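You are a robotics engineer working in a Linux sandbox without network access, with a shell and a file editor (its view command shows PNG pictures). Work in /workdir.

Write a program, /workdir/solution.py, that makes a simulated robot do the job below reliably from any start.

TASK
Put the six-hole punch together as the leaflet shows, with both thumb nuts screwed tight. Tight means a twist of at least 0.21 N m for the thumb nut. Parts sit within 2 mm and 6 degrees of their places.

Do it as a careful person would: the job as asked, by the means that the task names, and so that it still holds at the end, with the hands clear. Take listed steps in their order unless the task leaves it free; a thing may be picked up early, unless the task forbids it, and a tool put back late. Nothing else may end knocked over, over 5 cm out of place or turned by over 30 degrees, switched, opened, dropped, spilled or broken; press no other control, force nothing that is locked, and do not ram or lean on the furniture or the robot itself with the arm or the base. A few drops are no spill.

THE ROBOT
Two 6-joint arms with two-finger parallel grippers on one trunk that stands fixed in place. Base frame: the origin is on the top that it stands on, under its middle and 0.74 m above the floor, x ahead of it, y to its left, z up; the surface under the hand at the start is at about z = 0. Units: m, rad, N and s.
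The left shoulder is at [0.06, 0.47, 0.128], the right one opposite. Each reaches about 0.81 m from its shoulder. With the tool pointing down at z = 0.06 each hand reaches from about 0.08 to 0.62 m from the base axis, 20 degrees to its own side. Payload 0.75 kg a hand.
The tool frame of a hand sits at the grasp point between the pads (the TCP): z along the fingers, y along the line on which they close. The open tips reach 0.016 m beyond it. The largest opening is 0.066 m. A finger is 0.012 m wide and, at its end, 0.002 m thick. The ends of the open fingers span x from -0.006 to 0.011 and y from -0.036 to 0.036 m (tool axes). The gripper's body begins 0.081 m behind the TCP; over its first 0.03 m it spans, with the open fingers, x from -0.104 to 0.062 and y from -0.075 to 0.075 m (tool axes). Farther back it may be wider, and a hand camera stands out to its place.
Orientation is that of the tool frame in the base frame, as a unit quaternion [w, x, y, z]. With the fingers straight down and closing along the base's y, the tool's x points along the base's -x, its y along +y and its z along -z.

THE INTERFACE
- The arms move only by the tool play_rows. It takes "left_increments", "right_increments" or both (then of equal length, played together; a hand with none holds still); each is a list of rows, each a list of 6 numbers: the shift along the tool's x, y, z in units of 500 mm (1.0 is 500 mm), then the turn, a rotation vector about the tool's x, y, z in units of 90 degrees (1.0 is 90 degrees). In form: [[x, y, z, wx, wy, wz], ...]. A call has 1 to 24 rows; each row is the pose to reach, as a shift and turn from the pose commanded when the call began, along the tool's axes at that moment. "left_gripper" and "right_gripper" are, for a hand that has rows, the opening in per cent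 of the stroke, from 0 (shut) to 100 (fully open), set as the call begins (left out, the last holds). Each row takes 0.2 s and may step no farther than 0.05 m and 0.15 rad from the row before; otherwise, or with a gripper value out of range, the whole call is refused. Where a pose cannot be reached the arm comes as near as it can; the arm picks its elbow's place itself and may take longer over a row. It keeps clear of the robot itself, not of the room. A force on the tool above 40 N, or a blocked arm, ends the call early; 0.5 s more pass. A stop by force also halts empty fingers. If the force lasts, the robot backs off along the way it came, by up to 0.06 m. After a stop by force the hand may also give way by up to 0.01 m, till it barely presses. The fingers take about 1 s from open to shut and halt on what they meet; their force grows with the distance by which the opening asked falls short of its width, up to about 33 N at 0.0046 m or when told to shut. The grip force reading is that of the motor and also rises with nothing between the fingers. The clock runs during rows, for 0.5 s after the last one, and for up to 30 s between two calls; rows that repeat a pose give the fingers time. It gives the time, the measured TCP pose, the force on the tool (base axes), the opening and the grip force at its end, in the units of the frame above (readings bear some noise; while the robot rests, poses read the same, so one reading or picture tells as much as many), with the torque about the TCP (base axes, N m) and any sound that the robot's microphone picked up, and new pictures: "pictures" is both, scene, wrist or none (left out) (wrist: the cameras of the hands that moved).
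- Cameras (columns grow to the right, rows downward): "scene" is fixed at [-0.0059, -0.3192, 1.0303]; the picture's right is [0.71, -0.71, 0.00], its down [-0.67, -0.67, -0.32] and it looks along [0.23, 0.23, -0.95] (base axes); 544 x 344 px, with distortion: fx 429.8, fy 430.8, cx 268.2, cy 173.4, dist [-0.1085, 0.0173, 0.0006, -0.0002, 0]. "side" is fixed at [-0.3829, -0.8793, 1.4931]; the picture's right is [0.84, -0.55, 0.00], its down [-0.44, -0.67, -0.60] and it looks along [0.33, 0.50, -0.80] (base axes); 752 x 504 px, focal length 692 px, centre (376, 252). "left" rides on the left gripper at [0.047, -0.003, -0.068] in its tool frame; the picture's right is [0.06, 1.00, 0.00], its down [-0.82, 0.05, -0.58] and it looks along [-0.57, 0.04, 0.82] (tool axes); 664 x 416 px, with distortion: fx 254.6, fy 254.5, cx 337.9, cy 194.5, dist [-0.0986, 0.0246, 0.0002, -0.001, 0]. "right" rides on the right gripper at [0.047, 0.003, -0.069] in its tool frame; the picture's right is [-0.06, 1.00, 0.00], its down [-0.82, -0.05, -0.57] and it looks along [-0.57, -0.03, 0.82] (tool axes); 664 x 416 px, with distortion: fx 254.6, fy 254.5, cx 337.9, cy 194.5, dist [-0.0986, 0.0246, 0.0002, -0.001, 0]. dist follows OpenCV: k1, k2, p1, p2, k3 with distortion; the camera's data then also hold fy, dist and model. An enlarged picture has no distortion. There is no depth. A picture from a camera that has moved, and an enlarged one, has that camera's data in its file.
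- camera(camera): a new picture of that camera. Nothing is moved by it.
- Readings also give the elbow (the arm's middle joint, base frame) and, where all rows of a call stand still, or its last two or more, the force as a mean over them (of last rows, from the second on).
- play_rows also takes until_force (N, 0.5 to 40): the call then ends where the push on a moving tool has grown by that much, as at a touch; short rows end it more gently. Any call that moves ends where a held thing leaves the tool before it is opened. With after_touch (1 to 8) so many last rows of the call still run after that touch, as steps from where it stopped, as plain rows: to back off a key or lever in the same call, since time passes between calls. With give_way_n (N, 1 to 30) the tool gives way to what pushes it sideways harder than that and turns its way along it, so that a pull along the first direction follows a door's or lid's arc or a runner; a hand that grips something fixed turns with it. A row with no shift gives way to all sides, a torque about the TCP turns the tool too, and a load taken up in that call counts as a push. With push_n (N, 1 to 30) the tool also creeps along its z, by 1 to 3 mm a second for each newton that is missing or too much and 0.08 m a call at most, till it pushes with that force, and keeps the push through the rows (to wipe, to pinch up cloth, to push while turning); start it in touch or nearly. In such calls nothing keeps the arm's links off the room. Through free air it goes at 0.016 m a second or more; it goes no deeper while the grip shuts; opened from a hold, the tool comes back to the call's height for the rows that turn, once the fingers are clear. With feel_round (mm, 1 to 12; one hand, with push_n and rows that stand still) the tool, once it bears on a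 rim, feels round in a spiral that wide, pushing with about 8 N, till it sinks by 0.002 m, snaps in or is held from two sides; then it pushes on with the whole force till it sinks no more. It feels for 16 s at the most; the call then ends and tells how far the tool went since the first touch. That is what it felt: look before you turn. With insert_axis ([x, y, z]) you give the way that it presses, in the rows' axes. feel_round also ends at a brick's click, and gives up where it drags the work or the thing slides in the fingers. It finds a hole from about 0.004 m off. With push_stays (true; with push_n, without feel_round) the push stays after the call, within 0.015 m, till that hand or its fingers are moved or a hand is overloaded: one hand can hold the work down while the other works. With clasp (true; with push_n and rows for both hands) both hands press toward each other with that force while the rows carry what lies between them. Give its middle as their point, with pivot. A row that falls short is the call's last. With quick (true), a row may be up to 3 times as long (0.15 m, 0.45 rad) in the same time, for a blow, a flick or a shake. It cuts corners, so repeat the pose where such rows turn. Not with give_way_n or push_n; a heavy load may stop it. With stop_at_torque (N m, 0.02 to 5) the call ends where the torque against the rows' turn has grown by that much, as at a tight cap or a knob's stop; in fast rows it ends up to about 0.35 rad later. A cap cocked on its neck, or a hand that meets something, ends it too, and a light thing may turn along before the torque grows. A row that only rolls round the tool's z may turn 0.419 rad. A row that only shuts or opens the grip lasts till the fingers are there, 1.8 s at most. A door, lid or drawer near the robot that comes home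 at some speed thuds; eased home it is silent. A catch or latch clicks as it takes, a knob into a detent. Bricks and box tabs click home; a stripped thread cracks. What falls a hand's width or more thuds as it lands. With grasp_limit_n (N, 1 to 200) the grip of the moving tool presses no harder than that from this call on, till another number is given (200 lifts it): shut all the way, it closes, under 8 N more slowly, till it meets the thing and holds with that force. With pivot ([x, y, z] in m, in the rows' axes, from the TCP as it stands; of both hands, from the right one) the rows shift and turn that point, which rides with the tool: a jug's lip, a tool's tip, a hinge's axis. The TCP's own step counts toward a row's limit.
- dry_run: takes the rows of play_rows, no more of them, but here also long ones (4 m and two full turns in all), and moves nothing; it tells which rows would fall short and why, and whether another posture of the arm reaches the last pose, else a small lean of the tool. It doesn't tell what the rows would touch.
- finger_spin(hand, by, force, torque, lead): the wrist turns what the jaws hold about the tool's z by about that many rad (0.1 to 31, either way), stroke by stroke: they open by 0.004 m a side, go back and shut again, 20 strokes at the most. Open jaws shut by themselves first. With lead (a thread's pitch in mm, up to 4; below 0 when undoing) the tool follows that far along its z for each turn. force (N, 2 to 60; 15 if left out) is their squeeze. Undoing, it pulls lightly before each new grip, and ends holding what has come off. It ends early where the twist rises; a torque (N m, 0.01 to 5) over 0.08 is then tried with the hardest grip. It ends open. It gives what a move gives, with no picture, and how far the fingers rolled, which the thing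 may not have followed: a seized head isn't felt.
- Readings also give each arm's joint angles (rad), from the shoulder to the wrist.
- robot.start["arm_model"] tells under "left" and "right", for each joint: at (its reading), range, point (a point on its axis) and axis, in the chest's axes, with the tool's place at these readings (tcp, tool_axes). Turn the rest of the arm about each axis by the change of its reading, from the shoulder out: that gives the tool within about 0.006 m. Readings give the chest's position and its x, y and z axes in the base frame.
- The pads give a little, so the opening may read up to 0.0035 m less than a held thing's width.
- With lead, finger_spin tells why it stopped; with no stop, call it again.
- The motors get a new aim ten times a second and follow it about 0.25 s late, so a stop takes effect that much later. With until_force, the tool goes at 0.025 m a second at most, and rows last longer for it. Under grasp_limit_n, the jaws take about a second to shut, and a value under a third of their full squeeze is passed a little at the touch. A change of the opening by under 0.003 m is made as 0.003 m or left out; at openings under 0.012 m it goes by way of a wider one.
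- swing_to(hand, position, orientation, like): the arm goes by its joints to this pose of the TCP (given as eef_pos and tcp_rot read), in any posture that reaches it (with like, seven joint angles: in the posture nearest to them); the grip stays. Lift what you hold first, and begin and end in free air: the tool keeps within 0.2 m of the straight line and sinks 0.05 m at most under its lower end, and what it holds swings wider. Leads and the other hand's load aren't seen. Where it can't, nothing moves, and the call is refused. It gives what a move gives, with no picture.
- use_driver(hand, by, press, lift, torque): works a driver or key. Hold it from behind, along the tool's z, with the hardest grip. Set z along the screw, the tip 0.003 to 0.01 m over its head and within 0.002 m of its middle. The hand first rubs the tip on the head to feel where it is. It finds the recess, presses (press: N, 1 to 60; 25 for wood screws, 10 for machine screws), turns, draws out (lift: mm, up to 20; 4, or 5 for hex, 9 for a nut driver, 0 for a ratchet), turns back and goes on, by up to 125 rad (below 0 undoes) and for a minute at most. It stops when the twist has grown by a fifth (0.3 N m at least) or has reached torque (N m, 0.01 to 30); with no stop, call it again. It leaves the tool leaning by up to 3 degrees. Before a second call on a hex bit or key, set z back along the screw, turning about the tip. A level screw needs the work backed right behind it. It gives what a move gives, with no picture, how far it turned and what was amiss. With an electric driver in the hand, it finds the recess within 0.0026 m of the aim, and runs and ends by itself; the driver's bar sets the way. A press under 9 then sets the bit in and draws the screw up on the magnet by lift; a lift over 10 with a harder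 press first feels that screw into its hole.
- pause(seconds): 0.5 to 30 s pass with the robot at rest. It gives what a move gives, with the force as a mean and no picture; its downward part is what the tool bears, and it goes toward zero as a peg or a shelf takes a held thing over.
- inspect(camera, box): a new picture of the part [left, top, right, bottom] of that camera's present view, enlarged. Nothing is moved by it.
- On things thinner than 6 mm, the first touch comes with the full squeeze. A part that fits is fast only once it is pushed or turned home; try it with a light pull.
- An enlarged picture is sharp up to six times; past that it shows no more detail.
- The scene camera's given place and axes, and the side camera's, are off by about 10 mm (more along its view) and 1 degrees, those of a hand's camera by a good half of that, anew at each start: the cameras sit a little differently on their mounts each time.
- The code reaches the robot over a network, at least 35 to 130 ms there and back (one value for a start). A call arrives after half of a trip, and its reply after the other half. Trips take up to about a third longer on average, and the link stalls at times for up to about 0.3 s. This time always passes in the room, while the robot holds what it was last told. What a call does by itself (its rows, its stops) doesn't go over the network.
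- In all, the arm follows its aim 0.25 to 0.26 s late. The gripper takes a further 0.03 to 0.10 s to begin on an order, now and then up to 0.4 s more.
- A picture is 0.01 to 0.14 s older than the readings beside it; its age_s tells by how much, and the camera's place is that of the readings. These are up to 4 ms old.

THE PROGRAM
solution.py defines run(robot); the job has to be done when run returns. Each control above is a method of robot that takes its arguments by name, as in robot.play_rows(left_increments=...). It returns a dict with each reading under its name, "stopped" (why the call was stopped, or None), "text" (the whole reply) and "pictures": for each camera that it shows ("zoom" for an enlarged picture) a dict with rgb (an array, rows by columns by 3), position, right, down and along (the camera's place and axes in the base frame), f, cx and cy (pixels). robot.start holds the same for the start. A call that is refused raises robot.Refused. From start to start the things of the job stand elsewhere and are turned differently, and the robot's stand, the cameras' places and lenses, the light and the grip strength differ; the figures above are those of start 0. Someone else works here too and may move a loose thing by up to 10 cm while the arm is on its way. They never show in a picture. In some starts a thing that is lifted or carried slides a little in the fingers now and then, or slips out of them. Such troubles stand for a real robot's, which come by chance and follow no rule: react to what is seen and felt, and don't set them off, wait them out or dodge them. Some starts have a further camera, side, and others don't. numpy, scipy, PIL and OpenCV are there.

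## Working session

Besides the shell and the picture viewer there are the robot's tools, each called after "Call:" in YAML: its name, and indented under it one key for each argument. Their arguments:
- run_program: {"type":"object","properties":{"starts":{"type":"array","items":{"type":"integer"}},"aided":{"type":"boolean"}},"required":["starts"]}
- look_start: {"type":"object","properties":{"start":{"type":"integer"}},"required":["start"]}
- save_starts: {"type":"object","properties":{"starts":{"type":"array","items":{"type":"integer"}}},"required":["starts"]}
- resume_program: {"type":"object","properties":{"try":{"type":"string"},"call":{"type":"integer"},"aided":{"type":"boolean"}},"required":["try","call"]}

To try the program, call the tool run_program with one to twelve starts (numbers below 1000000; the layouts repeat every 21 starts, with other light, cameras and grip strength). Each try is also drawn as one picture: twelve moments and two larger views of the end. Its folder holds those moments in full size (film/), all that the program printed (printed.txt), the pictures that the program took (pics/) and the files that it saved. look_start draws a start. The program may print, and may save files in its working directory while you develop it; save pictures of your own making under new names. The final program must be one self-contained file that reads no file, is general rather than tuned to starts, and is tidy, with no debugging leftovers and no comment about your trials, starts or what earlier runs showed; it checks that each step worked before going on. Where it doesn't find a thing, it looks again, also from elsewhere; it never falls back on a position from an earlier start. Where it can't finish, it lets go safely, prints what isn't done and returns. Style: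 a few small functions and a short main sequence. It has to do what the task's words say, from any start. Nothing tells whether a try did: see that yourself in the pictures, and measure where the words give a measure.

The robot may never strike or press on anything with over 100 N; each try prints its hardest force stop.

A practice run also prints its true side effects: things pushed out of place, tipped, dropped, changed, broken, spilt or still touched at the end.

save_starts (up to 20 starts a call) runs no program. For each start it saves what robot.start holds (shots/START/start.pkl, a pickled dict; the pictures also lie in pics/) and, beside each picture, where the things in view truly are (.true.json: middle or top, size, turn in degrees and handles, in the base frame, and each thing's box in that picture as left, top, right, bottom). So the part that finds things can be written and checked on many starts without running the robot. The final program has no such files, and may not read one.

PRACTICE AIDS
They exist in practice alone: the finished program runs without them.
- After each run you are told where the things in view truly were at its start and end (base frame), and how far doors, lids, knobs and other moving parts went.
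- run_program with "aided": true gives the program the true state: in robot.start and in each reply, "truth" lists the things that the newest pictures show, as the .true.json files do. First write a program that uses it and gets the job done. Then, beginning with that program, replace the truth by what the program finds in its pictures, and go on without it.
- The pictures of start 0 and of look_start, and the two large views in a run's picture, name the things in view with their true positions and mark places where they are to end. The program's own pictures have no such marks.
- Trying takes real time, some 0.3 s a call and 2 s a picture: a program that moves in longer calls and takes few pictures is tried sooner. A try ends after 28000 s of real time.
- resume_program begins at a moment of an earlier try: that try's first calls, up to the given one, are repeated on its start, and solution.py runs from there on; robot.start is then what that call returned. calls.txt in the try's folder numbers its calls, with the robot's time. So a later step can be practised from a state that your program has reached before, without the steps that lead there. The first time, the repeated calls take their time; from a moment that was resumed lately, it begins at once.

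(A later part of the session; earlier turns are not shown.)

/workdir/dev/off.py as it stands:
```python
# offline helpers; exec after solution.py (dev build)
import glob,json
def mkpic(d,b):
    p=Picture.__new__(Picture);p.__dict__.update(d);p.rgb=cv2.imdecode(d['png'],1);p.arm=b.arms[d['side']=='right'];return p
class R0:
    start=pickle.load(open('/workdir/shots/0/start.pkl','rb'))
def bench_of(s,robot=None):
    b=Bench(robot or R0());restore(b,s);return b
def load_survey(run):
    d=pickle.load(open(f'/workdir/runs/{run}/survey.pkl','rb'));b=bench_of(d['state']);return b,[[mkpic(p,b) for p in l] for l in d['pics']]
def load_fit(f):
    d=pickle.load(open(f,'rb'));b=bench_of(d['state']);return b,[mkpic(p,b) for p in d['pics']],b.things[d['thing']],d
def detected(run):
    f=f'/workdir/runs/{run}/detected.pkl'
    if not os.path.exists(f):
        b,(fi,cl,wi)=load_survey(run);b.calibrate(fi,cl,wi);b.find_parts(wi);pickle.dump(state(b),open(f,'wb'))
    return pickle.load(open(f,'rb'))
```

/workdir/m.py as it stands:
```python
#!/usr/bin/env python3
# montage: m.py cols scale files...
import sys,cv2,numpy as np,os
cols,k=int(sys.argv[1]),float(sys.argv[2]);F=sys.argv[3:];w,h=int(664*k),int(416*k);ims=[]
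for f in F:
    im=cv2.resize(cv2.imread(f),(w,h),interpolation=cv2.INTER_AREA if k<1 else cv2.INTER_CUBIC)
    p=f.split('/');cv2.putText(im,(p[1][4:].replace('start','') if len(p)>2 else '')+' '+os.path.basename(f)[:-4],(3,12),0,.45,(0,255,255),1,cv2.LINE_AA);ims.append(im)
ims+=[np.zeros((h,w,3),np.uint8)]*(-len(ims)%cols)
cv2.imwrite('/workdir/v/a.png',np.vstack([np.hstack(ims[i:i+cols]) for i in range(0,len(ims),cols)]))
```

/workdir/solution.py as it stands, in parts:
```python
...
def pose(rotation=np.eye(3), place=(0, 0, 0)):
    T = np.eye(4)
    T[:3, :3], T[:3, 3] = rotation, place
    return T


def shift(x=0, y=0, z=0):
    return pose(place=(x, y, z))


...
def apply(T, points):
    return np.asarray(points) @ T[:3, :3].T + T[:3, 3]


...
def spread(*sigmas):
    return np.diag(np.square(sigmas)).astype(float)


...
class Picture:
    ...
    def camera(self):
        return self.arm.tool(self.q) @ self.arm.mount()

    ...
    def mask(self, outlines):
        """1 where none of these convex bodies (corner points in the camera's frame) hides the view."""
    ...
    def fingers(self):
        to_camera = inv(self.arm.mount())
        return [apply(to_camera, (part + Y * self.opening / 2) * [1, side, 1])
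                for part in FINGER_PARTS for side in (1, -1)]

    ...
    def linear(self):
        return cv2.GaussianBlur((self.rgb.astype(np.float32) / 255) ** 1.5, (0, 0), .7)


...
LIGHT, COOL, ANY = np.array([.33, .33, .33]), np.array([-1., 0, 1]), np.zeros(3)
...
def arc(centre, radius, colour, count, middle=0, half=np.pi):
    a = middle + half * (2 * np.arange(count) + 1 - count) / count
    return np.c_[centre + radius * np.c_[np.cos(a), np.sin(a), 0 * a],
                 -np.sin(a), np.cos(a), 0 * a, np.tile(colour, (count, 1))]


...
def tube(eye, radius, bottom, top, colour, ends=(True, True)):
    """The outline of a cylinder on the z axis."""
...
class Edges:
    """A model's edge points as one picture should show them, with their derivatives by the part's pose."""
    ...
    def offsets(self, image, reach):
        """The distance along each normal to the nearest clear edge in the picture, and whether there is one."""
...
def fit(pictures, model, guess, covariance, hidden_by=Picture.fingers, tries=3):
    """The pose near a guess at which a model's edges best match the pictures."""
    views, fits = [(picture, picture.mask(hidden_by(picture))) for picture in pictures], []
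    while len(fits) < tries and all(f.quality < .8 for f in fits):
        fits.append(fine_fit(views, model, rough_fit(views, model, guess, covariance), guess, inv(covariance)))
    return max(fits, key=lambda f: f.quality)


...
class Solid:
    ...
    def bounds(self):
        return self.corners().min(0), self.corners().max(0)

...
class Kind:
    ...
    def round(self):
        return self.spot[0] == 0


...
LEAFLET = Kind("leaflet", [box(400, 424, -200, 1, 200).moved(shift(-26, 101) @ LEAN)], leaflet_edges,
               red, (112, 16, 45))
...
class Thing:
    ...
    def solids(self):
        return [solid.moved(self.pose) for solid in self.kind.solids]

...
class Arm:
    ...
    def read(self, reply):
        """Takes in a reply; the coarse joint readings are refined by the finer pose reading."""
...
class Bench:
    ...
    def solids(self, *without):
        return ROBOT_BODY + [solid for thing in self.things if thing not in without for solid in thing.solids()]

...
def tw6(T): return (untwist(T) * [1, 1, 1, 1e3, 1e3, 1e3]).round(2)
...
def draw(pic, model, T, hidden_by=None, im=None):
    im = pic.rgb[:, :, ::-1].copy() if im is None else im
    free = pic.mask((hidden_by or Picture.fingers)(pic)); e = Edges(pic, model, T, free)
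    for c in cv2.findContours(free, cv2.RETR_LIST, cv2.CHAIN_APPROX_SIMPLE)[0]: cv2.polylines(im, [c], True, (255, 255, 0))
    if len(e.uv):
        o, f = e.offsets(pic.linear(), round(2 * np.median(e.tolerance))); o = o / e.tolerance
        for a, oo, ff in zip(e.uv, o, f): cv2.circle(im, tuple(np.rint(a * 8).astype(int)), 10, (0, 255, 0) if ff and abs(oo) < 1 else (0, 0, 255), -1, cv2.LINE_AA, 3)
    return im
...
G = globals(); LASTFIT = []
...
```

```bash
cd /workdir && grep -v -E ' err |^(left|right|chest|time)|CHECK|merit' runs/011_start5/log.txt | sed -n 14,135p | cut -c1-330
```

```text
  90 PLAN die plate left pick [278.   73.4  11.7 -88.3] pitch 0 seat [  0. 180.] open 42 0s
  93   fit die plate q 0.94 [-0.09  0.11 -0.08 -0.08  0.23 -0.03]
  96   settle 1 [-0.63  0.48  0.1 ] [2. 1. 0.]
  97   grip 0 29.8 21.0
 100   fit die plate q 0.89 [ 0.47  0.05 -0.24 -0.08 -4.85  0.35]
 100   fit foot q 0.8 [ 0.68 -0.05  0.29 -0.11 -0.24  0.61]
 106   settle 5 [ 0.3  -0.05 -0.  ] [ 4. -0. -1.]
 108   fit die plate q 0.87 [ 0.02 -0.01 -0.   -0.55 -6.44  0.42]
 108   at [ 0.3 -0.3 52.7  0.  -1.1 -4.7] [-1.2, -1.2, -5.6]
 110   fit die plate q 0.87 [-0.09 -0.02  0.06  0.02 32.46  0.75]
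 110   at [  0.4  -0.6  37.9   0.  -33.8  -0.8] [0.0, -1.8, -3.0]
 112   fit die plate q 0.88 [-0.19  0.01 -0.21  0.19 63.12 -0.2 ]
 112   at [  0.5  -0.6  34.2  -0.1 -61.1  -3.3] [0.6, -3.7, -5.3]
 114   fit die plate q 0.88 [-0.02  0.   -0.3   0.2  60.93  1.54]
 114   at [  0.3  -0.6  34.   -0.1 -61.5  -4.5] [-0.3, -2.9, -5.0]
 116   fit die plate q 0.88 [ 0.17  0.04 -0.45  0.37 47.78  1.08]
 116   at [ -0.4  -0.7  33.9   0.  -51.1  -7.2] [-1.2, -1.9, -4.1]
 118   fit die plate q 0.89 [-0.   -0.02  0.07  0.37 -4.19 -1.34]
 118   at [-0.2 -0.5 14.9 -0.1  0.1 -3.3] [0.7, -4.0, 0.8]
 119   grip 35 34.9 0.1
 121   fit die plate q 0.92 [-0.05 -0.52 -1.08  0.21 -0.46 -2.09]
 122 PLAN spacer collar left pick [443.5 230.1   1.7 -30. ] pitch 0 seat [ 126. -150.] open 34 1s
 124   fit spacer collar q 0.87 [ 1.02  0.34 -1.18  0.    0.12 -0.  ]
 126   settle 0 [ 0.21  0.08 -0.31] [ 2.  3. -1.]
 127   grip 0 19.7 20.6
 131   fit spacer collar q 0.83 [ 0.03 -0.01 -0.05  0.    3.99 -0.  ]
 131   fit foot q 0.84 [ 0.55  0.04  0.09 -0.01 -0.03  0.2 ]
 136   settle 4 [ 0.17 -0.07  0.14] [ 5.  2. -3.]
 137   at [ -0.4   0.   54.7  -0.2 -16.3   0.5] [0.2, -1.7, 0.0]
 138   at [ 0.6  0.2 39.1  0.2 -0.7  0.4] [-0.5, -0.6, -0.3]
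 139   at [ 0.1  0.1 21.7 -0.2  1.1 -0.7] [0.4, -0.6, -1.1]
 140   grip 27 26.7 0.0
 142   fit spacer collar q 0.69 [-0.28  0.12 -0.73  0.57 -0.26 -0.  ]
 143 PLAN spacer collar right pick [  51.  -147.8   -1.5   90. ] pitch 0 seat [-126.    0.] open 34 1s
 146   fit spacer collar q 0.82 [-0.3   0.42  0.88 -0.02 -0.09  0.  ]
 148   settle 0 [ 0.72 -0.28  0.85] [2. 2. 2.]
 149   grip 0 20.2 20.9
 153   fit spacer collar q 0.74 [ 0.13 -0.01  0.19 -0.08  1.66 -0.  ]
 153   fit foot q 0.85 [-0.32  0.48  0.33 -0.18 -0.44 -2.57]
 157   settle 3 [ 0.02 -0.16  0.01] [-8.  3.  4.]
 158   at [ -0.7   0.1  53.5   0.2 -17.9   5.3] [-0.3, 0.5, -0.4]
 159   at [-0.3 -0.2 38.9  0.1 -3.5 -1.7] [-0.6, -0.7, -0.9]
 160   at [ 0.2 -0.2 21.6  0.1  0.4 -1.5] [-0.6, -0.1, -0.4]
 161   grip 27 27.2 0.0
 163   fit spacer collar q 0.67 [ 0.3  -0.39 -0.71 -0.31  1.09  0.  ]
 164 PLAN guide bar left pick [336.4  75.3  11.3 -88.2] pitch 0 seat [  0. 180.] open 42 0s
 167   fit guide bar q 0.76 [ 0.15 -0.26 -0.04 -0.04 -2.6   1.44]
 169   settle 0 [-0.05 -0.   -0.35] [0. 2. 1.]
 170   grip 0 30.0 20.6
 173   fit guide bar q 0.74 [ 0.41  0.16 -0.27 -0.55 -2.61 -0.82]
 173   fit foot q 0.8 [ 0.6  -0.21 -0.02 -0.05  0.2   2.73]
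 177   settle 3 [0.01 0.26 0.02] [ 4. -1.  2.]
 179   fit guide bar q 0.75 [ 0.07  0.03  0.06 -0.14 -8.29 -0.4 ]
 179   at [ 0.7  0.  56.7  0.   4.9 -0.1] [1.1, -2.0, 0.8]
 181   fit guide bar q 0.75 [-0.06 -0.    0.11  0.16 -3.26  0.74]
 181   at [ 0.4 -0.7 50.  -0.1  1.2  0.6] [0.5, -4.2, -4.1]
 183   fit guide bar q 0.74 [-0.11 -0.02  0.09  0.26  0.7   0.75]
 183   at [ 0.3 -0.7 42.2 -0.1  1.7 -1. ] [-1.0, 2.7, -2.0]
 185   fit guide bar q 0.76 [-0.04 -0.    0.08 -0.18  4.65  1.53]
 185   at [ 0.7 -0.1 35.6  0.  -3.2 -2.1] [-0.6, -1.4, -5.8]
 187   fit guide bar q 0.76 [-0.04 -0.03 -0.05  0.3  -3.75  0.31]
 187   at [ 0.6  0.3 28.8  0.   2.1  0.2] [0.5, -1.1, 0.7]
 188   grip 35 34.9 0.1
 190   fit guide bar q 0.81 [ 0.32  0.25 -1.12  2.92 -2.67 -0.69]
 191 PLAN thumb nut left pick [213.3 434.7   1.3 -15. ] pitch 0 seat [126. 180.] open 40 0s
 194   fit thumb nut q 0.49 [-1.41  0.76  0.52  0.18 -0.28  0.  ]
 197   settle 1 [ 0.3  -0.53  0.63] [-3. -0.  4.]
 198   grip 0 26.7 21.2
 202   fit thumb nut q 0.42 [ 2.31 -0.22 -2.83 -0.03 18.78 -0.  ]
 202   fit thumb nut q 0.33 [ 2.54  0.18 -3.2  -3.5  12.16 -0.  ]
 202   fit foot q 0.9 [-0.72 -0.3   0.16 -0.05 -1.15 -0.96]
 207   settle 4 [-0.01 -0.03  0.08] [  6.   8. -13.]
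 208   at [ -0.6  -0.2  55.7  -0.8 -11.9 -12.5] [0.5, 0.2, -1.2]
 209   ! finger_spin the grip shut on nothing ['fingers rolled: 2.094', 'strokes: 2', 'stopped: the grip shut on nothing']
 210 spin time: 419.1
fingers rolled: 2.094
strokes: 2
stopped: the grip shut on nothing
 211   fit thumb nut q 0.57 [-3.9  -3.86  1.    2.56 -1.04 -0.  ]
 211 nut [ 126.5    1.2   57.2 -120.2  -13.8    1.8] [128.7  -2.3  80.1  60.1   1.5   0.3]
 214   settle 1 [-0.43  0.04 -0.59] [-1. -1.  3.]
 215   ! finger_spin the jaws are shut, and hold nothing ['fingers rolled: 0.0', 'strokes: 0', 'stopped: the jaws are shut, and hold nothing']
 216 spin time: 434.2
fingers rolled: 0.0
strokes: 0
stopped: the jaws are shut, and hold nothing
 217   fit thumb nut q 0.31 [-0.5  -0.06 -1.78 -0.12 -0.43  0.  ]
 217 nut [ 126.4    0.3   55.  -179.8    1.5    1.6] [128.2   0.5  80.7   0.4 -14.4   2.7]
 225   settle 7 [ 0.39 -0.14  1.32] [-4. -8.  1.]
 226   ! finger_spin the jaws are shut, and hold nothing ['fingers rolled: 0.0', 'strokes: 0', 'stopped: the jaws are shut, and hold nothing']
 227 spin time: 450.1
fingers rolled: 0.0
strokes: 0
stopped: the jaws are shut, and hold nothing
 228   fit thumb nut q 0.38 [-0.52 -0.7  -1.77 -0.48 -0.19  0.  ]
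 228 nut [ 126.4    0.2   54.6 -179.9    3.     8.4] [128.3  -0.1  80.3   0.3 -16.1   9.8]
 236   settle 7 [ 0.38 -0.2   1.76] [-1. -9. -1.]
 237   ! finger_spin the jaws are shut, and hold nothing ['fingers rolled: 0.0', 'strokes: 0', 'stopped: the jaws are shut, and hold nothing']
 238 spin time: 466.2
fingers rolled: 0.0
strokes: 0
stopped: the jaws are shut, and hold nothing
 239   fit thumb nut q 0.38 [-0.67 -0.71 -1.86 -0.39 -0.2   0.  ]
 239 nut [126.3   0.2  54.5 179.9   0.9   8.8] [128.   -0.1  80.2   0.1 -14.   10.2]
 247   settle 7 [ 0.51 -0.46  1.82] [ -2. -15.  -4.]
 248   ! finger_spin the jaws are shut, and hold nothing ['fingers rolled: 0.0', 'strokes: 0', 'stopped: the jaws are shut, and hold nothing']
 249 spin time: 482.1
fingers rolled: 0.0
strokes: 0
stopped: the jaws are shut, and hold nothing
 250   fit thumb nut q 0.38 [-0.55 -0.77 -2.18 -0.28 -0.13  0.  ]
 250 nut [126.1  -0.   54.3 179.8   0.9  15.4] [127.9  -0.2  80.4  -0.  -14.1  16.6]
 258   settle 7 [ 0.63 -0.46  2.01] [ -2. -16.  -4.]
 259   ! finger_spin the jaws are shut, and hold nothing ['fingers rolled: 0.0', 'strokes: 0', 'stopped: the jaws are shut, and hold nothing']
 260 spin time: 497.9
fingers rolled: 0.0
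strokes: 0
stopped: the jaws are shut, and hold nothing
 261   fit thumb nut q 0.31 [-0.57 -0.99 -1.96 -0.32 -0.18  0.  ]
 261 nut [126.1   0.1  54.3 179.8   1.7  16. ] [127.9  -0.3  80.2  -0.  -14.9  17.3]
 269   settle 7 [ 0.39 -0.14  2.04] [-4. -8. -2.]
 270   grip 33 33.0 0.0
```

```bash
cd /workdir && ls runs/011_start5/fits | grep jpg | tr '\n' ' '; ./m.py 3 .8 runs/011_start5/fits/{0194,0202,0211,0217}_thumb.jpg runs/011_start5/fits/0201_foot.jpg runs/011_start5/fits/0272_thumb.jpg; grep -v -E ' err |^(left|right|chest|time)|CHECK|merit' runs/011_start5/log.txt | sed -n 136,156p | cut -c1-230
```

```text
0093_die.jpg 0100_die.jpg 0100_foot.jpg 0108_die.jpg 0110_die.jpg 0112_die.jpg 0114_die.jpg 0116_die.jpg 0118_die.jpg 0121_die.jpg 0124_spacer.jpg 0130_foot.jpg 0131_spacer.jpg 0142_spacer.jpg 0146_spacer.jpg 0152_foot.jpg 0153_spacer.jpg 0163_spacer.jpg 0167_guide.jpg 0173_foot.jpg 0173_guide.jpg 0179_guide.jpg 0181_guide.jpg 0183_guide.jpg 0185_guide.jpg 0187_guide.jpg 0190_guide.jpg 0194_thumb.jpg 0201_foot.jpg 0202_thumb.jpg 0211_thumb.jpg 0217_thumb.jpg 0228_thumb.jpg 0239_thumb.jpg 0250_thumb.jpg 0261_thumb.jpg 0272_thumb.jpg 0276_thumb.jpg 0287_foot.jpg 0288_thumb.jpg 0298_thumb.jpg 0304_thumb.jpg 0308_thumb.jpg 0313_thumb.jpg 0317_thumb.jpg 0322_thumb.jpg 0326_thumb.jpg 0330_spring.jpg 0337_guide.jpg 0338_spring.jpg 0348_spring.jpg 0351_spring.jpg 0359_guide.jpg 0360_spring.jpg 0369_spring.jpg 0372_spring.jpg 0379_guide.jpg 0380_spring.jpg 0386_spring.jpg 0389_spring.jpg 0400_guide.jpg 0401_spring.jpg 0411_spring.jpg 0414_spring.jpg 0421_guide.jpg 0422_spring.jpg 0435_spring.jpg 0438_spring.jpg 0445_guide.jpg 0446_spring.jpg 0453_spring.jpg 0457_pin.jpg 0466_pin.jpg  272   fit thumb nut q 0.41 [  0.51  -0.46   5.54 -12.78  17.77  -0.02]
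 273 PLAN thumb nut right pick [ 358.1 -266.6    0.9   45. ] pitch 0 seat [-126.    0.] open 40 0s
 276   fit thumb nut q 0.51 [-1.66 -0.61  0.74 -0.03 -0.29  0.  ]
 283   settle 5 [-0.44 -0.45 -0.66] [-9.  6.  2.]
 284   grip 0 26.5 20.6
 288   fit thumb nut q 0.41 [ 2.4  -0.01 -2.45 -0.14 18.13  0.  ]
 288   fit thumb nut q 0.4 [ 2.87 -0.03 -3.05  2.11 18.97  0.  ]
 288   fit foot q 0.86 [ 0.14  0.66  0.35 -0.41  0.02  0.15]
 294   settle 5 [-0.2  -0.02 -0.05] [-13.   4.  -1.]
 295   at [ -0.6   0.8  56.    0.  -20.8   3.8] [0.2, 0.5, -0.5]
 296   ! finger_spin the grip shut on nothing ['fingers rolled: 2.793', 'strokes: 2', 'stopped: the grip shut on nothing']
 297 spin time: 580.0
fingers rolled: 2.793
strokes: 2
stopped: the grip shut on nothing
 298   fit thumb nut q 0.0 [-0. -0. -0. -0.  0. -0.]
 298 nut [-126.5    2.1   53.7   20.8  -15.1    4.5] [-129.4    1.    76.3 -159.1    6.1    0.1]
 301   settle 2 [ 0.38 -0.23  0.19] [-0. -2.  2.]
 302   ! finger_spin the jaws are shut, and hold nothing ['fingers rolled: 0.0', 'strokes: 0', 'stopped: the jaws are shut, and hold nothing']
 303 spin time: 590.7
fingers rolled: 0.0
```

View /workdir/v/a.png

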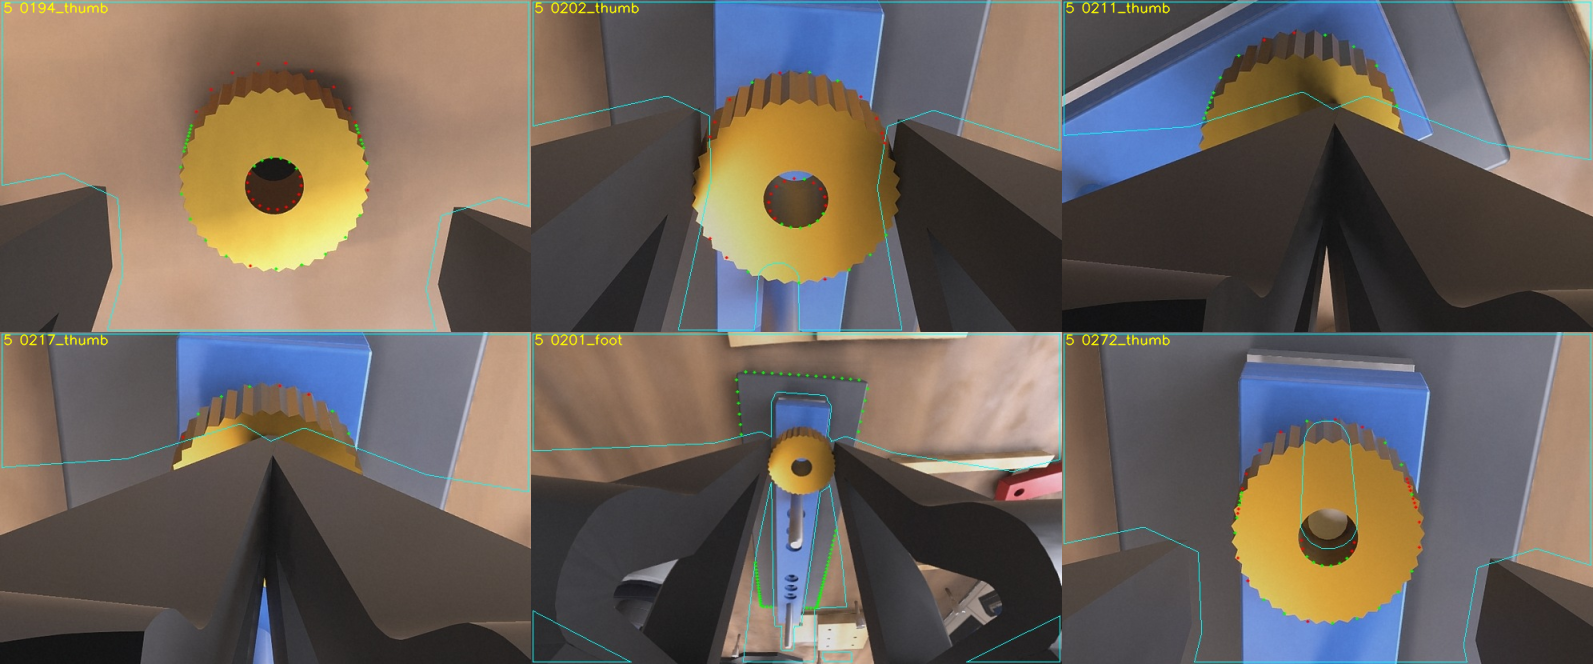

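```bash
cd /workdir && cat > l.sh <<'E'
#!/bin/bash
# l.sh run from to : compact log
awk -v a=${2:-90} -v b=${3:-99999} '$1+0>=a && $1+0<=b && $1 ~ /^[0-9]+$/' /workdir/runs/$1/log.txt | grep -v -E ' err |CHECK|merit|spin time' | sed -E 's/ +/ /g;s/\[ /[/g;s/ \]/]/g' | cut -c1-${W:-200}
E
chmod +x l.sh; ./l.sh 011_start5 327 470 | grep -v grip; ./m.py 3 .8 runs/011_start5/fits/{0330_spring,0338_spring,0337_guide,0348_spring,0435_spring,0445_guide,0453_spring,0457_pin,0466_pin}.jpg
```

```text
 327 PLAN spring left pick [284.6 333.5 11. -30.] pitch 0 seat [-63.5 0.] open 25 1s
 330 fit spring q 0.76 [0.14 0.39 -2.23 0.47 -0.31 0.]
 333 settle 1 [0.72 -0.5 0.7] [-1. 1. -4.]
 338 fit spring q 0.44 [0.55 0.11 -0.42 -0.45 -14.4 -0.]
 338 fit spring q 0.44 [0.38 0.12 0.35 -3.45 -33.6 -0.02]
 338 fit guide bar q 0.87 [0.18 0.79 -1.36 0.08 1.06 0.99]
 342 settle 3 [0.12 -0.16 0.15] [9. 5. 1.]
 343 at [-0.6 0.3 13.9 0.1 -13.5 -8.8] [0.2, 2.1, -0.5]
 344 at [0.1 1.2 13.8 0. 6. 6.6] [0.3, 1.1, 1.0]
 345 at [0.1 0.4 11.5 -0.2 3.5 -1.8] [-0.4, 1.7, -0.5]
 345 at [0.1 0.4 11.5 -0.2 3.5 -1.8] [-0.4, 1.7, -0.5]
 348 fit spring q 0.78 [-0.01 0.9 0.01 5.41 4.75 0.]
 349 PLAN spring left pick [371. 255.1 -0.7 -30.] pitch 0 seat [-44.5 0.] open 25 1s
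 351 fit spring q 0.82 [1.15 0.07 -1.25 -0.96 -0.8 -0.]
 355 settle 2 [0.24 0.03 -0.08] [4. 7. 1.]
 360 fit spring q 0.59 [0.29 0.24 -0.08 -0.85 -15.91 -0.]
 360 fit guide bar q 0.89 [1.01 -0.26 -1.34 0.05 2.09 0.42]
 363 settle 2 [-0.03 -0.06 0.19] [14. 6. -9.]
 364 at [-0.3 1. 12.5 -0.5 -16.8 -9.5] [-1.1, 1.4, 1.8]
 365 at [0.4 1. 12.5 0. 9.1 2.9] [-0.3, 0.6, 0.0]
 366 at [0. 0.8 10. 0.1 -3. -1.6] [-1.1, -0.7, 1.2]
 366 at [0. 0.8 10. 0.1 -3. -1.6] [-1.1, -0.7, 1.2]
 369 fit spring q 0.71 [-1.41 0.67 0.18 12.61 3.68 0.01]
 370 PLAN spring left pick [61.3 113.5 -1.6 -45.] pitch 0 seat [-25.5 0.] open 25 1s
 372 fit spring q 0.84 [0.55 -0.08 -0.22 0.33 0.15 0.]
 375 settle 1 [-0.09 -0.14 0.89] [3. 3. -5.]
 380 fit spring q 0.59 [-0.1 0.27 0.2 -0.87 0.83 0.]
 380 fit guide bar q 0.85 [-0.9 0.07 -1.32 0.02 1.34 0.76]
 382 settle 1 [0.2 0.1 0.14] [10. 4. -2.]
 383 at [-1.2 0.2 11.3 -0.2 -18.3 -7.6] [-0.1, 2.0, -1.1]
 383 at [-1.2 0.2 11.3 -0.2 -18.3 -7.6] [-0.1, 2.0, -1.1]
 386 fit spring q 0.73 [-1.22 0.54 0.53 10.19 -6.63 0.]
 387 PLAN spring left pick [-38. 218.5 -1.5 -105.] pitch 10 seat [63.5 165.] open 25 0s
 389 fit spring q 0.84 [0.47 0.37 -0.84 1.17 -0.57 -0.]
 395 settle 4 [0.49 -0.6 0.34] [3. 8. -9.]
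 401 fit spring q 0.43 [0.09 -0.04 0.23 -1.25 1.9 -0.]
 401 fit spring q 0.6 [-0.18 -0.05 1.31 -15.32 -12.16 -0.07]
 401 fit guide bar q 0.78 [-0.81 -0.34 -0.92 0.05 0.67 -2.82]
 407 settle 5 [-0.19 0.16 0.03] [8. 4. -5.]
 408 at [0.6 0.1 10.8 -0.3 12.3 12.8] [0.4, -0.7, 0.5]
 408 at [0.6 0.1 10.8 -0.3 12.3 12.8] [0.4, -0.7, 0.5]
 411 fit spring q 0.67 [-0.71 -1.04 2.02 -47.48 40.39 0.14]
 412 PLAN spring left pick [398. 360.1 0.6 -15.] pitch 0 seat [44.5 0.] open 25 0s
 414 fit spring q 0.8 [1.11 0.29 -1.05 -0.14 -0.43 -0.]
 417 settle 1 [0.43 -0.42 -0.1] [3. 1. 2.]
 422 fit spring q 0.41 [0.08 0.08 1.23 -0.51 22. -0.]
 422 fit spring q 0.41 [0.21 0.1 0.68 -1.57 42.2 -0.]
 422 fit guide bar q 0.68 [0.7 0.18 -0.94 -0.03 0.31 1.93]
 430 settle 7 [-0.27 -0. 0.14] [15. 1. -6.]
 431 at [-0.9 0.6 13.2 -0.3 -19.9 -3.8] [-1.1, 4.1, -0.5]
 432 at [-0.6 1. 11.2 0.1 1.8 3.6] [0.7, 1.5, -1.4]
 432 at [-0.6 1. 11.2 0.1 1.8 3.6] [0.7, 1.5, -1.4]
 435 fit spring q 0.65 [-0.88 0.49 0.79 -1.5 -11.04 -0.]
 436 PLAN spring left pick [459.8 274.6 -1.2 -30.] pitch 0 seat [25.5 0.] open 25 0s
 438 fit spring q 0.75 [0.9 0.04 0.22 0.24 -0.63 0.]
 441 settle 1 [0.43 0.31 0.66] [3. 6. -1.]
 446 fit spring q 0.36 [0.6 0.21 0.6 -0.14 2.02 0.]
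 446 fit spring q 0.36 [0.48 0.2 0.95 -0.54 3.16 -0.]
 446 fit guide bar q 0.64 [0.33 0.16 -0.74 -0.03 0.16 -0.18]
 449 settle 2 [0.26 -0.23 0.08] [9. 2. -2.]
 450 at [-0.5 0.6 10.6 -0.2 -16.8 -5.3] [-0.9, -0.9, -0.2]
 450 at [-0.5 0.6 10.6 -0.2 -16.8 -5.3] [-0.9, -0.9, -0.2]
 453 fit spring q 0.69 [-0.85 0.44 0.27 1.06 -20.06 -0.01]
 454 PLAN pin right pick [35.6 -247.7 -0. 105.] pitch 0 seat [63.5 180.] open 26 0s
 457 fit pin q 0.4 [-0.7 0.57 0.13 0.04 -0.11 0.]
 460 settle 1 [0.08 -0.48 0.68] [0. -0. -2.]
 466 fit pin q 0.42 [-0.63 -0.01 0.63 0.28 -15.86 -0.]
 466 fit pin q 0.14 [5.55 0.07 2.28 0.68 111.52 0.06]
 466 Traceback (most recent call last):
 466 END
```

View /workdir/v/a.png

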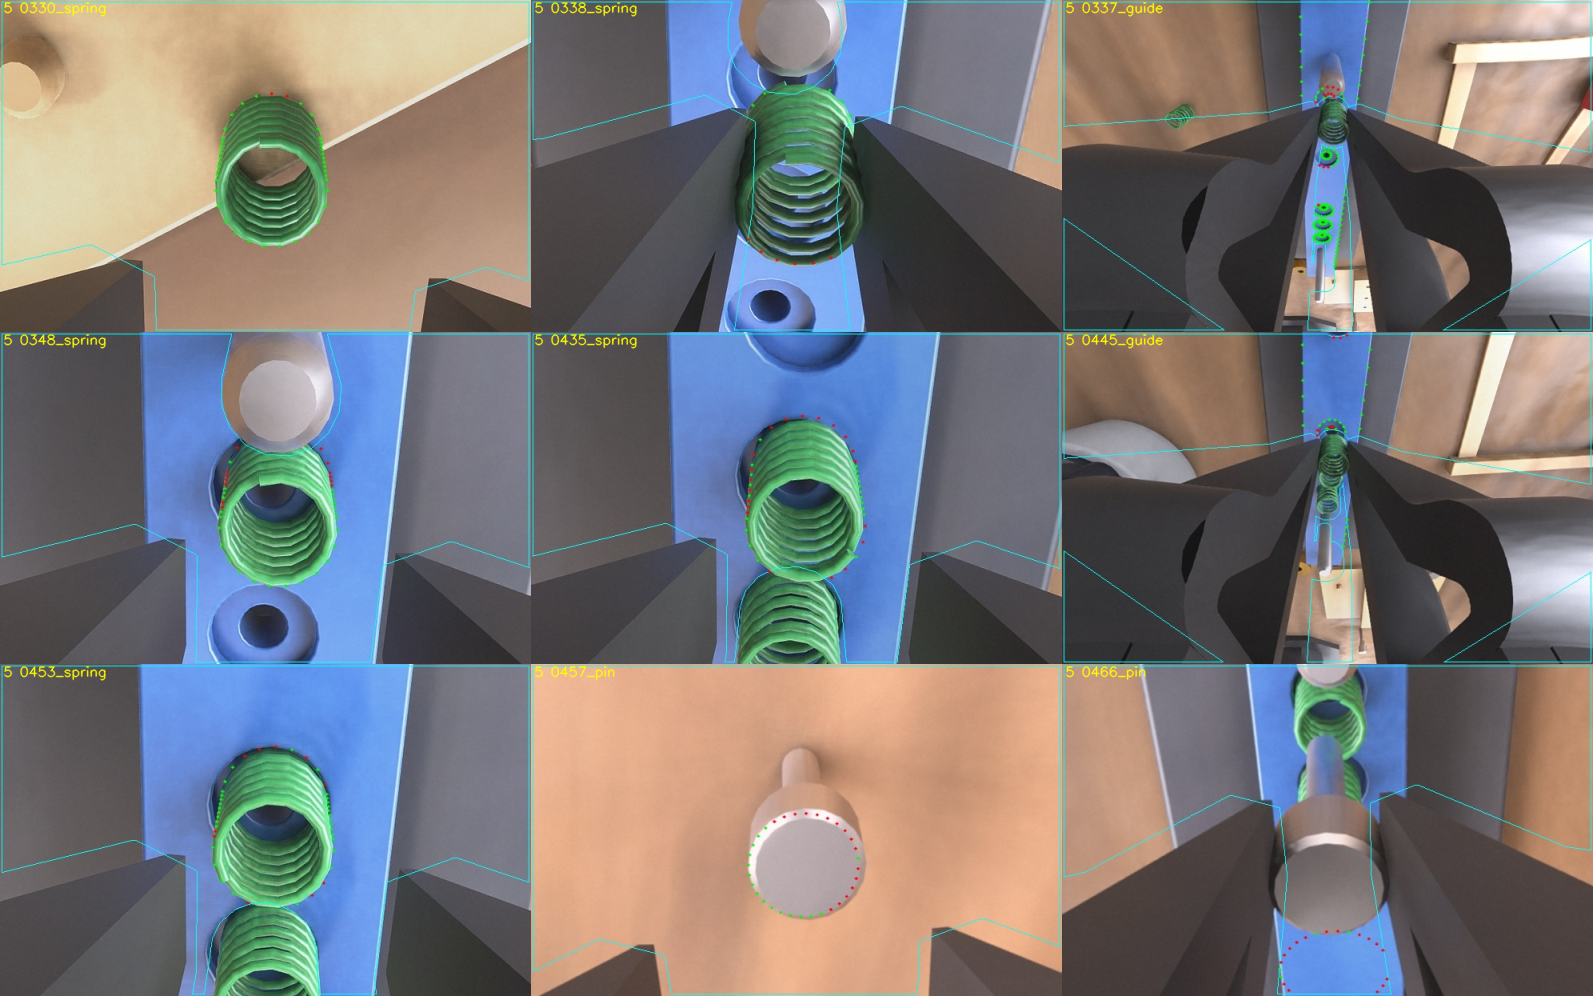

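```bash
cd /workdir && ./l.sh 011_start1 90 250 | grep -v -E 'grip|settle' | cut -c1-150; echo; ./l.sh 011_start7 185 250 | cut -c1-250; echo;  ./l.sh 011_start2 190 250 | cut -c1-250
```

```text
 90 PLAN die plate left pick [291.6 46.2 11.9 -90.5] pitch 0 seat [0. 180.] open 42 0s
 93 fit die plate q 0.94 [-0.17 -0.04 0.21 -0.07 0.65 1.51]
 100 fit die plate q 0.88 [0.06 -0.01 0.08 -0.46 -0.38 -0.95]
 100 fit foot q 0.79 [0.62 0.01 0.68 -0.11 -0.34 -0.6]
 105 fit die plate q 0.87 [0.05 0.02 -0.02 -0.05 -11.32 0.28]
 105 at [-0.5 0.3 52.8 0.1 -1. -1.9] [0.9, -5.6, -2.5]
 107 fit die plate q 0.88 [-0.01 -0. 0.08 -0.32 -0.9 0.74]
 107 at [0.8 -0.2 42.4 0.1 4.7 0.] [0.1, -0.9, -2.4]
 109 fit die plate q 0.89 [0.06 0.01 -0.03 -0.31 -0.05 1.06]
 109 at [-0.1 -0.5 33.7 0. -4.1 -1.4] [0.5, -2.2, -6.2]
 111 fit die plate q 0.9 [0.01 -0.02 0.1 0.29 -3.43 0.91]
 111 at [0.1 -0.4 15. 0.1 -0.8 -1.2] [-0.6, 1.9, -3.5]
 114 fit die plate q 0.93 [0.14 -0.22 -0.84 3.29 -1.27 -1.3]
 115 PLAN spacer collar right pick [78.6 -211.3 -0.5 90.] pitch 0 seat [-126. -15.] open 34 1s
 118 fit spacer collar q 0.85 [-0.13 -0.09 -0.02 -0.1 0.02 -0.]
 125 fit spacer collar q 0.76 [-0.24 0.05 0.05 -0.34 7.64 0.]
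 125 fit foot q 0.87 [-0.8 0.14 0.45 -0.18 0.32 -0.75]
 128 at [0. 0. 54.7 0.1 -13.5 -1.] [0.8, 2.0, 1.1]
 129 at [0.4 -0.2 39.3 -0.1 -0.4 0.] [0.5, 0.9, -0.1]
 130 at [0.5 -0.3 21.8 -0.1 -2.4 0.1] [0.4, 0.5, -0.1]
 133 fit spacer collar q 0.79 [0.52 -0.47 -0.76 0.5 0.9 0.]
 134 PLAN spacer collar left pick [488.5 283.3 2.4 -15.] pitch 0 seat [126. -165.] open 34 0s
 137 fit spacer collar q 0.88 [0.75 0.84 -1.74 -0.06 0.25 0.]
 147 fit spacer collar q 0.67 [-0.1 -0.03 -0.11 -0.03 0.5 0.]
 147 fit foot q 0.86 [-0.26 -0.2 0.69 -0.14 -0.19 1.85]
 150 at [-0.7 -0.5 55.4 0. -17.2 1.8] [-0.4, 0.5, 0.4]
 151 at [0.1 0.1 39.5 0. -0.6 -0.9] [0.3, 1.0, -0.7]
 152 at [0.5 -0.1 21.8 0. 0.5 -1.4] [-1.2, 0.7, 0.0]
 155 fit spacer collar q 0.56 [-0.21 0.23 -0.75 -0.01 3.3 -0.]
 156 PLAN guide bar left pick [349.6 45.7 11.7 89.5] pitch 20 seat [0. 180.] open 37 0s
 159 fit guide bar q 0.69 [-0.08 0.15 0.27 -0.07 1.31 0.74]
 166 fit guide bar q 0.62 [-0.43 0.1 0.03 0.04 -2.88 0.73]
 166 fit foot q 0.81 [0.97 -0.01 0.53 -0.13 -0.31 -1.35]
 171 fit guide bar q 0.62 [-0. 0.01 -0.04 0.3 0.7 0.16]
 171 at [-0.4 -0.2 51.3 0. -12.7 0.4] [0.0, 2.9, -4.7]
 173 fit guide bar q 0.63 [0.74 -0. -0.19 0.37 -50.53 -2.32]
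 173 at [1. -0.3 36.6 0. 48.3 -1.7] [0.4, 0.3, -3.8]
 175 fit guide bar q 0.67 [0.09 0.01 -0.35 0.34 -5.05 0.1]
 175 at [0.3 -0.6 33.6 0. -0.9 0.7] [1.4, -5.8, -1.7]
 177 fit guide bar q 0.66 [-0.03 0.01 0.13 0.19 -3.55 -0.22]
 177 at [0.1 0.3 28.5 -0.1 7. -1.5] [-0.4, 2.4, -2.8]
 180 fit guide bar q 0.82 [0.16 0.27 -1.01 4.38 -0.43 -1.1]
 181 PLAN thumb nut left pick [277.7 414.1 0.5 -15.] pitch 0 seat [126. 180.] open 40 0s
 183 fit thumb nut q 0.43 [-1.57 -0.08 1.2 0.36 -0.18 -0.]
 192 fit thumb nut q 0.41 [1.88 0.03 -2.43 0.15 12.62 -0.]
 192 fit thumb nut q 0.44 [1.28 0.25 1.35 8.83 -161.15 -0.08]
 192 fit foot q 0.85 [-0.78 -0.32 0.68 -0.41 -1.05 1.28]
 197 at [-0.3 -0.4 55. -0.1 -12. -1.9] [0.0, -1.7, 0.4]
 198 ! finger_spin None ['fingers rolled: 2.618', 'strokes: 4']
 200 fit thumb nut q 0.38 [3.44 0.51 7.14 8.89 0.43 -0.]
 200 nut [128.7 1.2 52.9 50.4 284. -126.1] [124.7 -1.8 64.5 -130.6 -133.9 -144.3]
 212 ! finger_spin the jaws are shut, and hold nothing ['fingers rolled: 0.0', 'strokes: 0', 'stopped: the jaws are shut, and hold nothing']
 214 fit thumb nut q 0.0 [-0. 0. 0. -0. -0. -0.]
 214 nut [125.5 0.4 53.1 171.3 16.5 -17.4] [123.7 0.4 72.8 -8.6 138.2 -26.]
 216 ! finger_spin the jaws are shut, and hold nothing ['fingers rolled: 0.0', 'strokes: 0', 'stopped: the jaws are shut, and hold nothing']
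 218 fit thumb nut q 0.0 [-0. 0. 0. -0. -0. -0.]
 218 nut [126.1 -0.5 53.4 -179.9 2.8 -0.1] [124. -0.4 73.1 0.3 151.7 -8.7]
 220 ! finger_spin the jaws are shut, and hold nothing ['fingers rolled: 0.0', 'strokes: 0', 'stopped: the jaws are shut, and hold nothing']
 222 fit thumb nut q 0.0 [0. -0. 0. -0. 0. -0.]
 222 nut [126.4 0.3 53.9 -179.9 -1. -0.1] [124.2 0.4 73.5 0.3 155.4 -8.6]
 224 ! finger_spin the jaws are shut, and hold nothing ['fingers rolled: 0.0', 'strokes: 0', 'stopped: the jaws are shut, and hold nothing']
 226 fit thumb nut q 0.0 [0. 0. 0. -0. 0. -0.]
 226 nut [126. -0.4 54.4 -180. -0.5 -0.5] [123.9 -0.3 74.1 0.3 154.9 -9.]
 228 ! finger_spin the jaws are shut, and hold nothing ['fingers rolled: 0.0', 'strokes: 0', 'stopped: the jaws are shut, and hold nothing']
 230 fit thumb nut q 0.0 [0. 0. -0. 0. -0. 0.]
 230 nut [126. -0.3 54.5 -180. 1. -0.8] [123.9 -0.2 74.2 0.3 153.4 -9.3]
 235 fit thumb nut q 0.02 [0.42 2.19 1.99 -9.47 1.82 -0.]
 236 PLAN thumb nut right pick [371.9 -230.1 0.5 15.] pitch 0 seat [-126. 0.] open 40 0s
 239 fit thumb nut q 0.51 [-1.42 -0.21 1.57 -0.01 0.05 0.]
 248 fit thumb nut q 0.43 [2.9 0.32 -3.84 0.53 36.56 -0.]
 248 fit thumb nut q 0.48 [4.15 0.05 -4.91 8.12 -20.15 -0.02]
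 248 fit foot q 0.18 [0.23 -10.19 -0.08 0.06 -0.42 -18.97]
 248 Traceback (most recent call last):
 248 END

 187 fit thumb nut q 0.51 [-1.01 0.49 1.31 0.12 -0.09 -0.]
 190 settle 1 [0.03 -0.8 0.96] [-2. 1. -4.]
 191 grip 0 26.9 31.3
 195 fit thumb nut q 0.41 [2.05 0.14 -2.08 0.3 11.72 -0.]
 195 fit thumb nut q 0.46 [1.43 0.31 0.76 17.19 -125.21 -0.05]
 195 fit foot q 0.85 [0.87 -0.19 0.1 -0. 2.18 -0.57]
 198 settle 2 [0.29 -0.02 0.08] [4. 2. -1.]
 199 at [-0.2 0.2 55.1 0. -11.7 -4.1] [0.7, 0.1, -0.4]
 200 ! finger_spin the twist at the wrist rose to the torque asked for ['fingers rolled: 5.079', 'strokes: 4', 'stopped: the twist at the wrist rose to the torque asked for']
 202 fit thumb nut q 0.34 [-2.95 0.16 3.69 1.02 -1.6 0.]
 202 nut [-127.3 -0.3 50.5 -55.9 61.2 -107.1] [-123.8 -2.6 67.1 122.9 61.4 -124.6]
 205 settle 1 [-0.08 0.29 -0.66] [-0. -1. 2.]
 206 ! finger_spin None ['fingers rolled: 2.897', 'strokes: 4']
 208 fit thumb nut q 0.38 [1.97 -2.73 7.22 -5.39 1.81 0.]
 208 nut [-127.4 1.7 49.3 -161.6 239.7 -34.2] [-123.4 -0.3 61.7 17.8 -121.3 -44.2]
 216 ! play_rows stopped in row 4 (left hand): the force on the tool passed its limit at 41 N (the readings are from after the stop); the commanded pose is now the measured one ['stopped in row 4 (lef
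 217 Traceback (most recent call last):
 217 END

 191 settle 1 [-0.16 -0.38 0.58] [-3. -1. 4.]
 192 grip 0 26.5 32.9
 196 fit thumb nut q 0.32 [1.98 -0.01 -3. -0.17 53.9 -0.01]
 196 fit thumb nut q 0.3 [1.69 -0.01 -3.3 -1.91 192.05 0.03]
 196 fit foot q 0.81 [-0.09 0.08 -0.1 -0.18 -1.43 0.7]
 200 settle 3 [-0.07 -0.04 -0.01] [-6. 4. 4.]
 201 at [-0.8 0.8 55. 0.2 -16.1 7.] [-0.3, -0.4, 0.7]
 202 ! finger_spin the grip shut on nothing ['fingers rolled: 7.557', 'strokes: 5', 'stopped: the grip shut on nothing']
 204 fit thumb nut q 0.39 [-3.24 0.89 -7.23 -0.19 -0.3 0.]
 204 nut [126.9 -0.1 52.5 -140.7 -45.7 -115.3] [130.1 -0.7 82.8 40.9 -142.2 -115.3]
 213 ! play_rows stopped in row 4 (right hand): the force on the tool passed its limit at 45 N (the readings are from after the stop); the commanded pose is now the measured one ['stopped in row 4 (ri
 214 Traceback (most recent call last):
 214 END
```

```bash
cd /workdir && cat > dev/res.py <<'E'
# residuals per edge group; exec after solution+off
def groups(files,G,cov=None,prep=None,out=None,dz=0,reach=None):
    model=lambda eye:np.vstack([g(eye) for g in G.values()]);rows=[];ims=[]
    for f in files:
        b,P,t,d=load_fit(f);p=P[0];T0=t.pose@shift(z=dz)
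        level=t.solids()[0].bounds[1][2]-3
        corners=[s.corners() for o in b.things if o is not t and o.kind is not LEAFLET for s in o.solids() if s.bounds[1][2]>level and s.bounds[0][2]<p.camera()[2,3]]
        hid=lambda p:p.fingers()+[apply(inv(p.camera()),c) for c in corners]
        pp=prep(p) if prep else p
        F=fit([pp],model,T0,d['cov'] if cov is None else cov,hid);free=p.mask(hid(p));r=[]
        for g in G.values():
            try: e=Edges(pp,g,F.pose,free)
            except Exception: e=None
            if e is None or len(e.uv)<3: r.append('     -     ');continue
            o,ok=e.offsets(pp.linear(),round(3*np.median(e.tolerance)));o=o*.08/(e.tolerance-1)
            r.append('%5.2f(%3d%%)'%(np.median(o[ok]) if ok.any() else 9,100*np.mean(ok&(abs(o/.08*(e.tolerance-1))<e.tolerance))))
        print(f.split('/')[-3][4:].replace('start',''),f.split('/')[-1][:4],'q%.2f'%F.quality,*r,tw6(inv(T0)@F.pose)[:5].round(1),'z%.1f'%F.pose[2,3])
        ims.append(draw(p,model,F.pose,hid))
    print(list(G))
    if out:
        ims=[cv2.resize(i,(531,333),interpolation=cv2.INTER_AREA) for i in ims[:9]];ims+=[0*ims[0]]*(-len(ims)%3)
        cv2.imwrite('/workdir/v/a.png',np.vstack([np.hstack(ims[i:i+3]) for i in range(0,len(ims),3)]))
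E
cat > dev/r1.py <<'E'
for f in('solution.py','dev/off.py','dev/res.py'):exec(open('/workdir/'+f).read())
F=sorted(glob.glob('/workdir/runs/011_*/fits/*thumb.pkl'));byrun={}
for f in F: byrun.setdefault(f.split('/')[-3],[]).append(f)
F=[f for l in byrun.values() for f in l[:2]]
def side(eye,r,a,b,c): return tube(eye,r,a,b,c,(False,False))
def end(eye,r,a,b,c,k): 
    t=tube(eye,r,a,b,c,(k==0,k==1));return t[len(side(eye,r,a,b,c)):]
def blur(p):
    p=copy(p);p.rgb=cv2.GaussianBlur(p.rgb,(0,0),p.focal[0]/250);return p
groups(F,dict(hole=lambda e:arc(Z*10,4.1,ANY,24),top=lambda e:arc(Z*10,13.6,ANY,48),bottom=lambda e:end(e,13.6,0,10,ANY,0)),prep=blur,out=1,cov=spread(2,2,3,.002,.002,.001))
F=sorted(glob.glob('/workdir/runs/011_*/fits/*pin.pkl'))
groups(F,dict(disc=lambda e:arc(Z*40,6,ANY,28),hside=lambda e:side(e,7,30,39,ANY),hbot=lambda e:end(e,7,30,39,ANY,0),htop=lambda e:arc(Z*39,7,ANY,28),shank=lambda e:side(e,2.5,0,16,ANY),tip=lambda e:end(e,2.5,0,16,ANY,0)),cov=spread(1,1,1,.005,.005,.001))
E
export OMP_NUM_THREADS=1; python3 dev/r1.py
```

```text
1 0183 q0.50  0.24( 16%) -0.03( 81%)  9.00(  0%) [-0.7  0.   4.1 -0.1 -0.1] z4.6
1 0192 q0.54  0.18( 54%) -0.05( 56%)  0.09( 50%) [ 0.3  0.2  3.2 -0.1 -0. ] z76.4
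2 0188 q0.33  0.23( 41%) -0.00( 43%)  9.00(  0%) [-0.7  0.5  4.2 -0.  -0.1] z3.8
2 0196 q0.49  0.10( 12%) -0.02( 86%)  0.18( 57%) [ 0.3 -0.   2.9 -0.1  0.3] z77.3
5 0194 q0.48  0.30( 33%)  0.01( 62%)  0.17( 12%) [-0.6  0.7  3.4 -0.1  0.1] z4.7
5 0202 q0.53  0.21( 45%) -0.05( 62%)  0.12( 87%) [ 0.8 -0.   3.1 -0.4  0. ] z75.6
7 0187 q0.45  0.28( 41%) -0.03( 54%) -0.00( 37%) [-0.5  0.8  4.8 -0.2  0.1] z4.9
7 0195 q0.48  0.21( 45%) -0.07( 44%)  0.04( 85%) [ 0.1 -0.2  3.8  0.  -0.1] z77.0
['hole', 'top', 'bottom']
5 0457 q0.69  0.16( 57%) -0.06( 91%)  0.02( 66%) -0.04(100%)  0.20( 29%)  0.02( 80%) [ 0.1  0.8 -0.6 -6.6 -3.2] z-0.6
5 0466 q0.60  0.13( 61%)      -       0.06( 83%) -0.13( 78%)  0.08( 50%) -0.12( 50%) [ 0.4  0.2 -0.   0.9 -5.6] z72.5
['disc', 'hside', 'hbot', 'htop', 'shank', 'tip']
```

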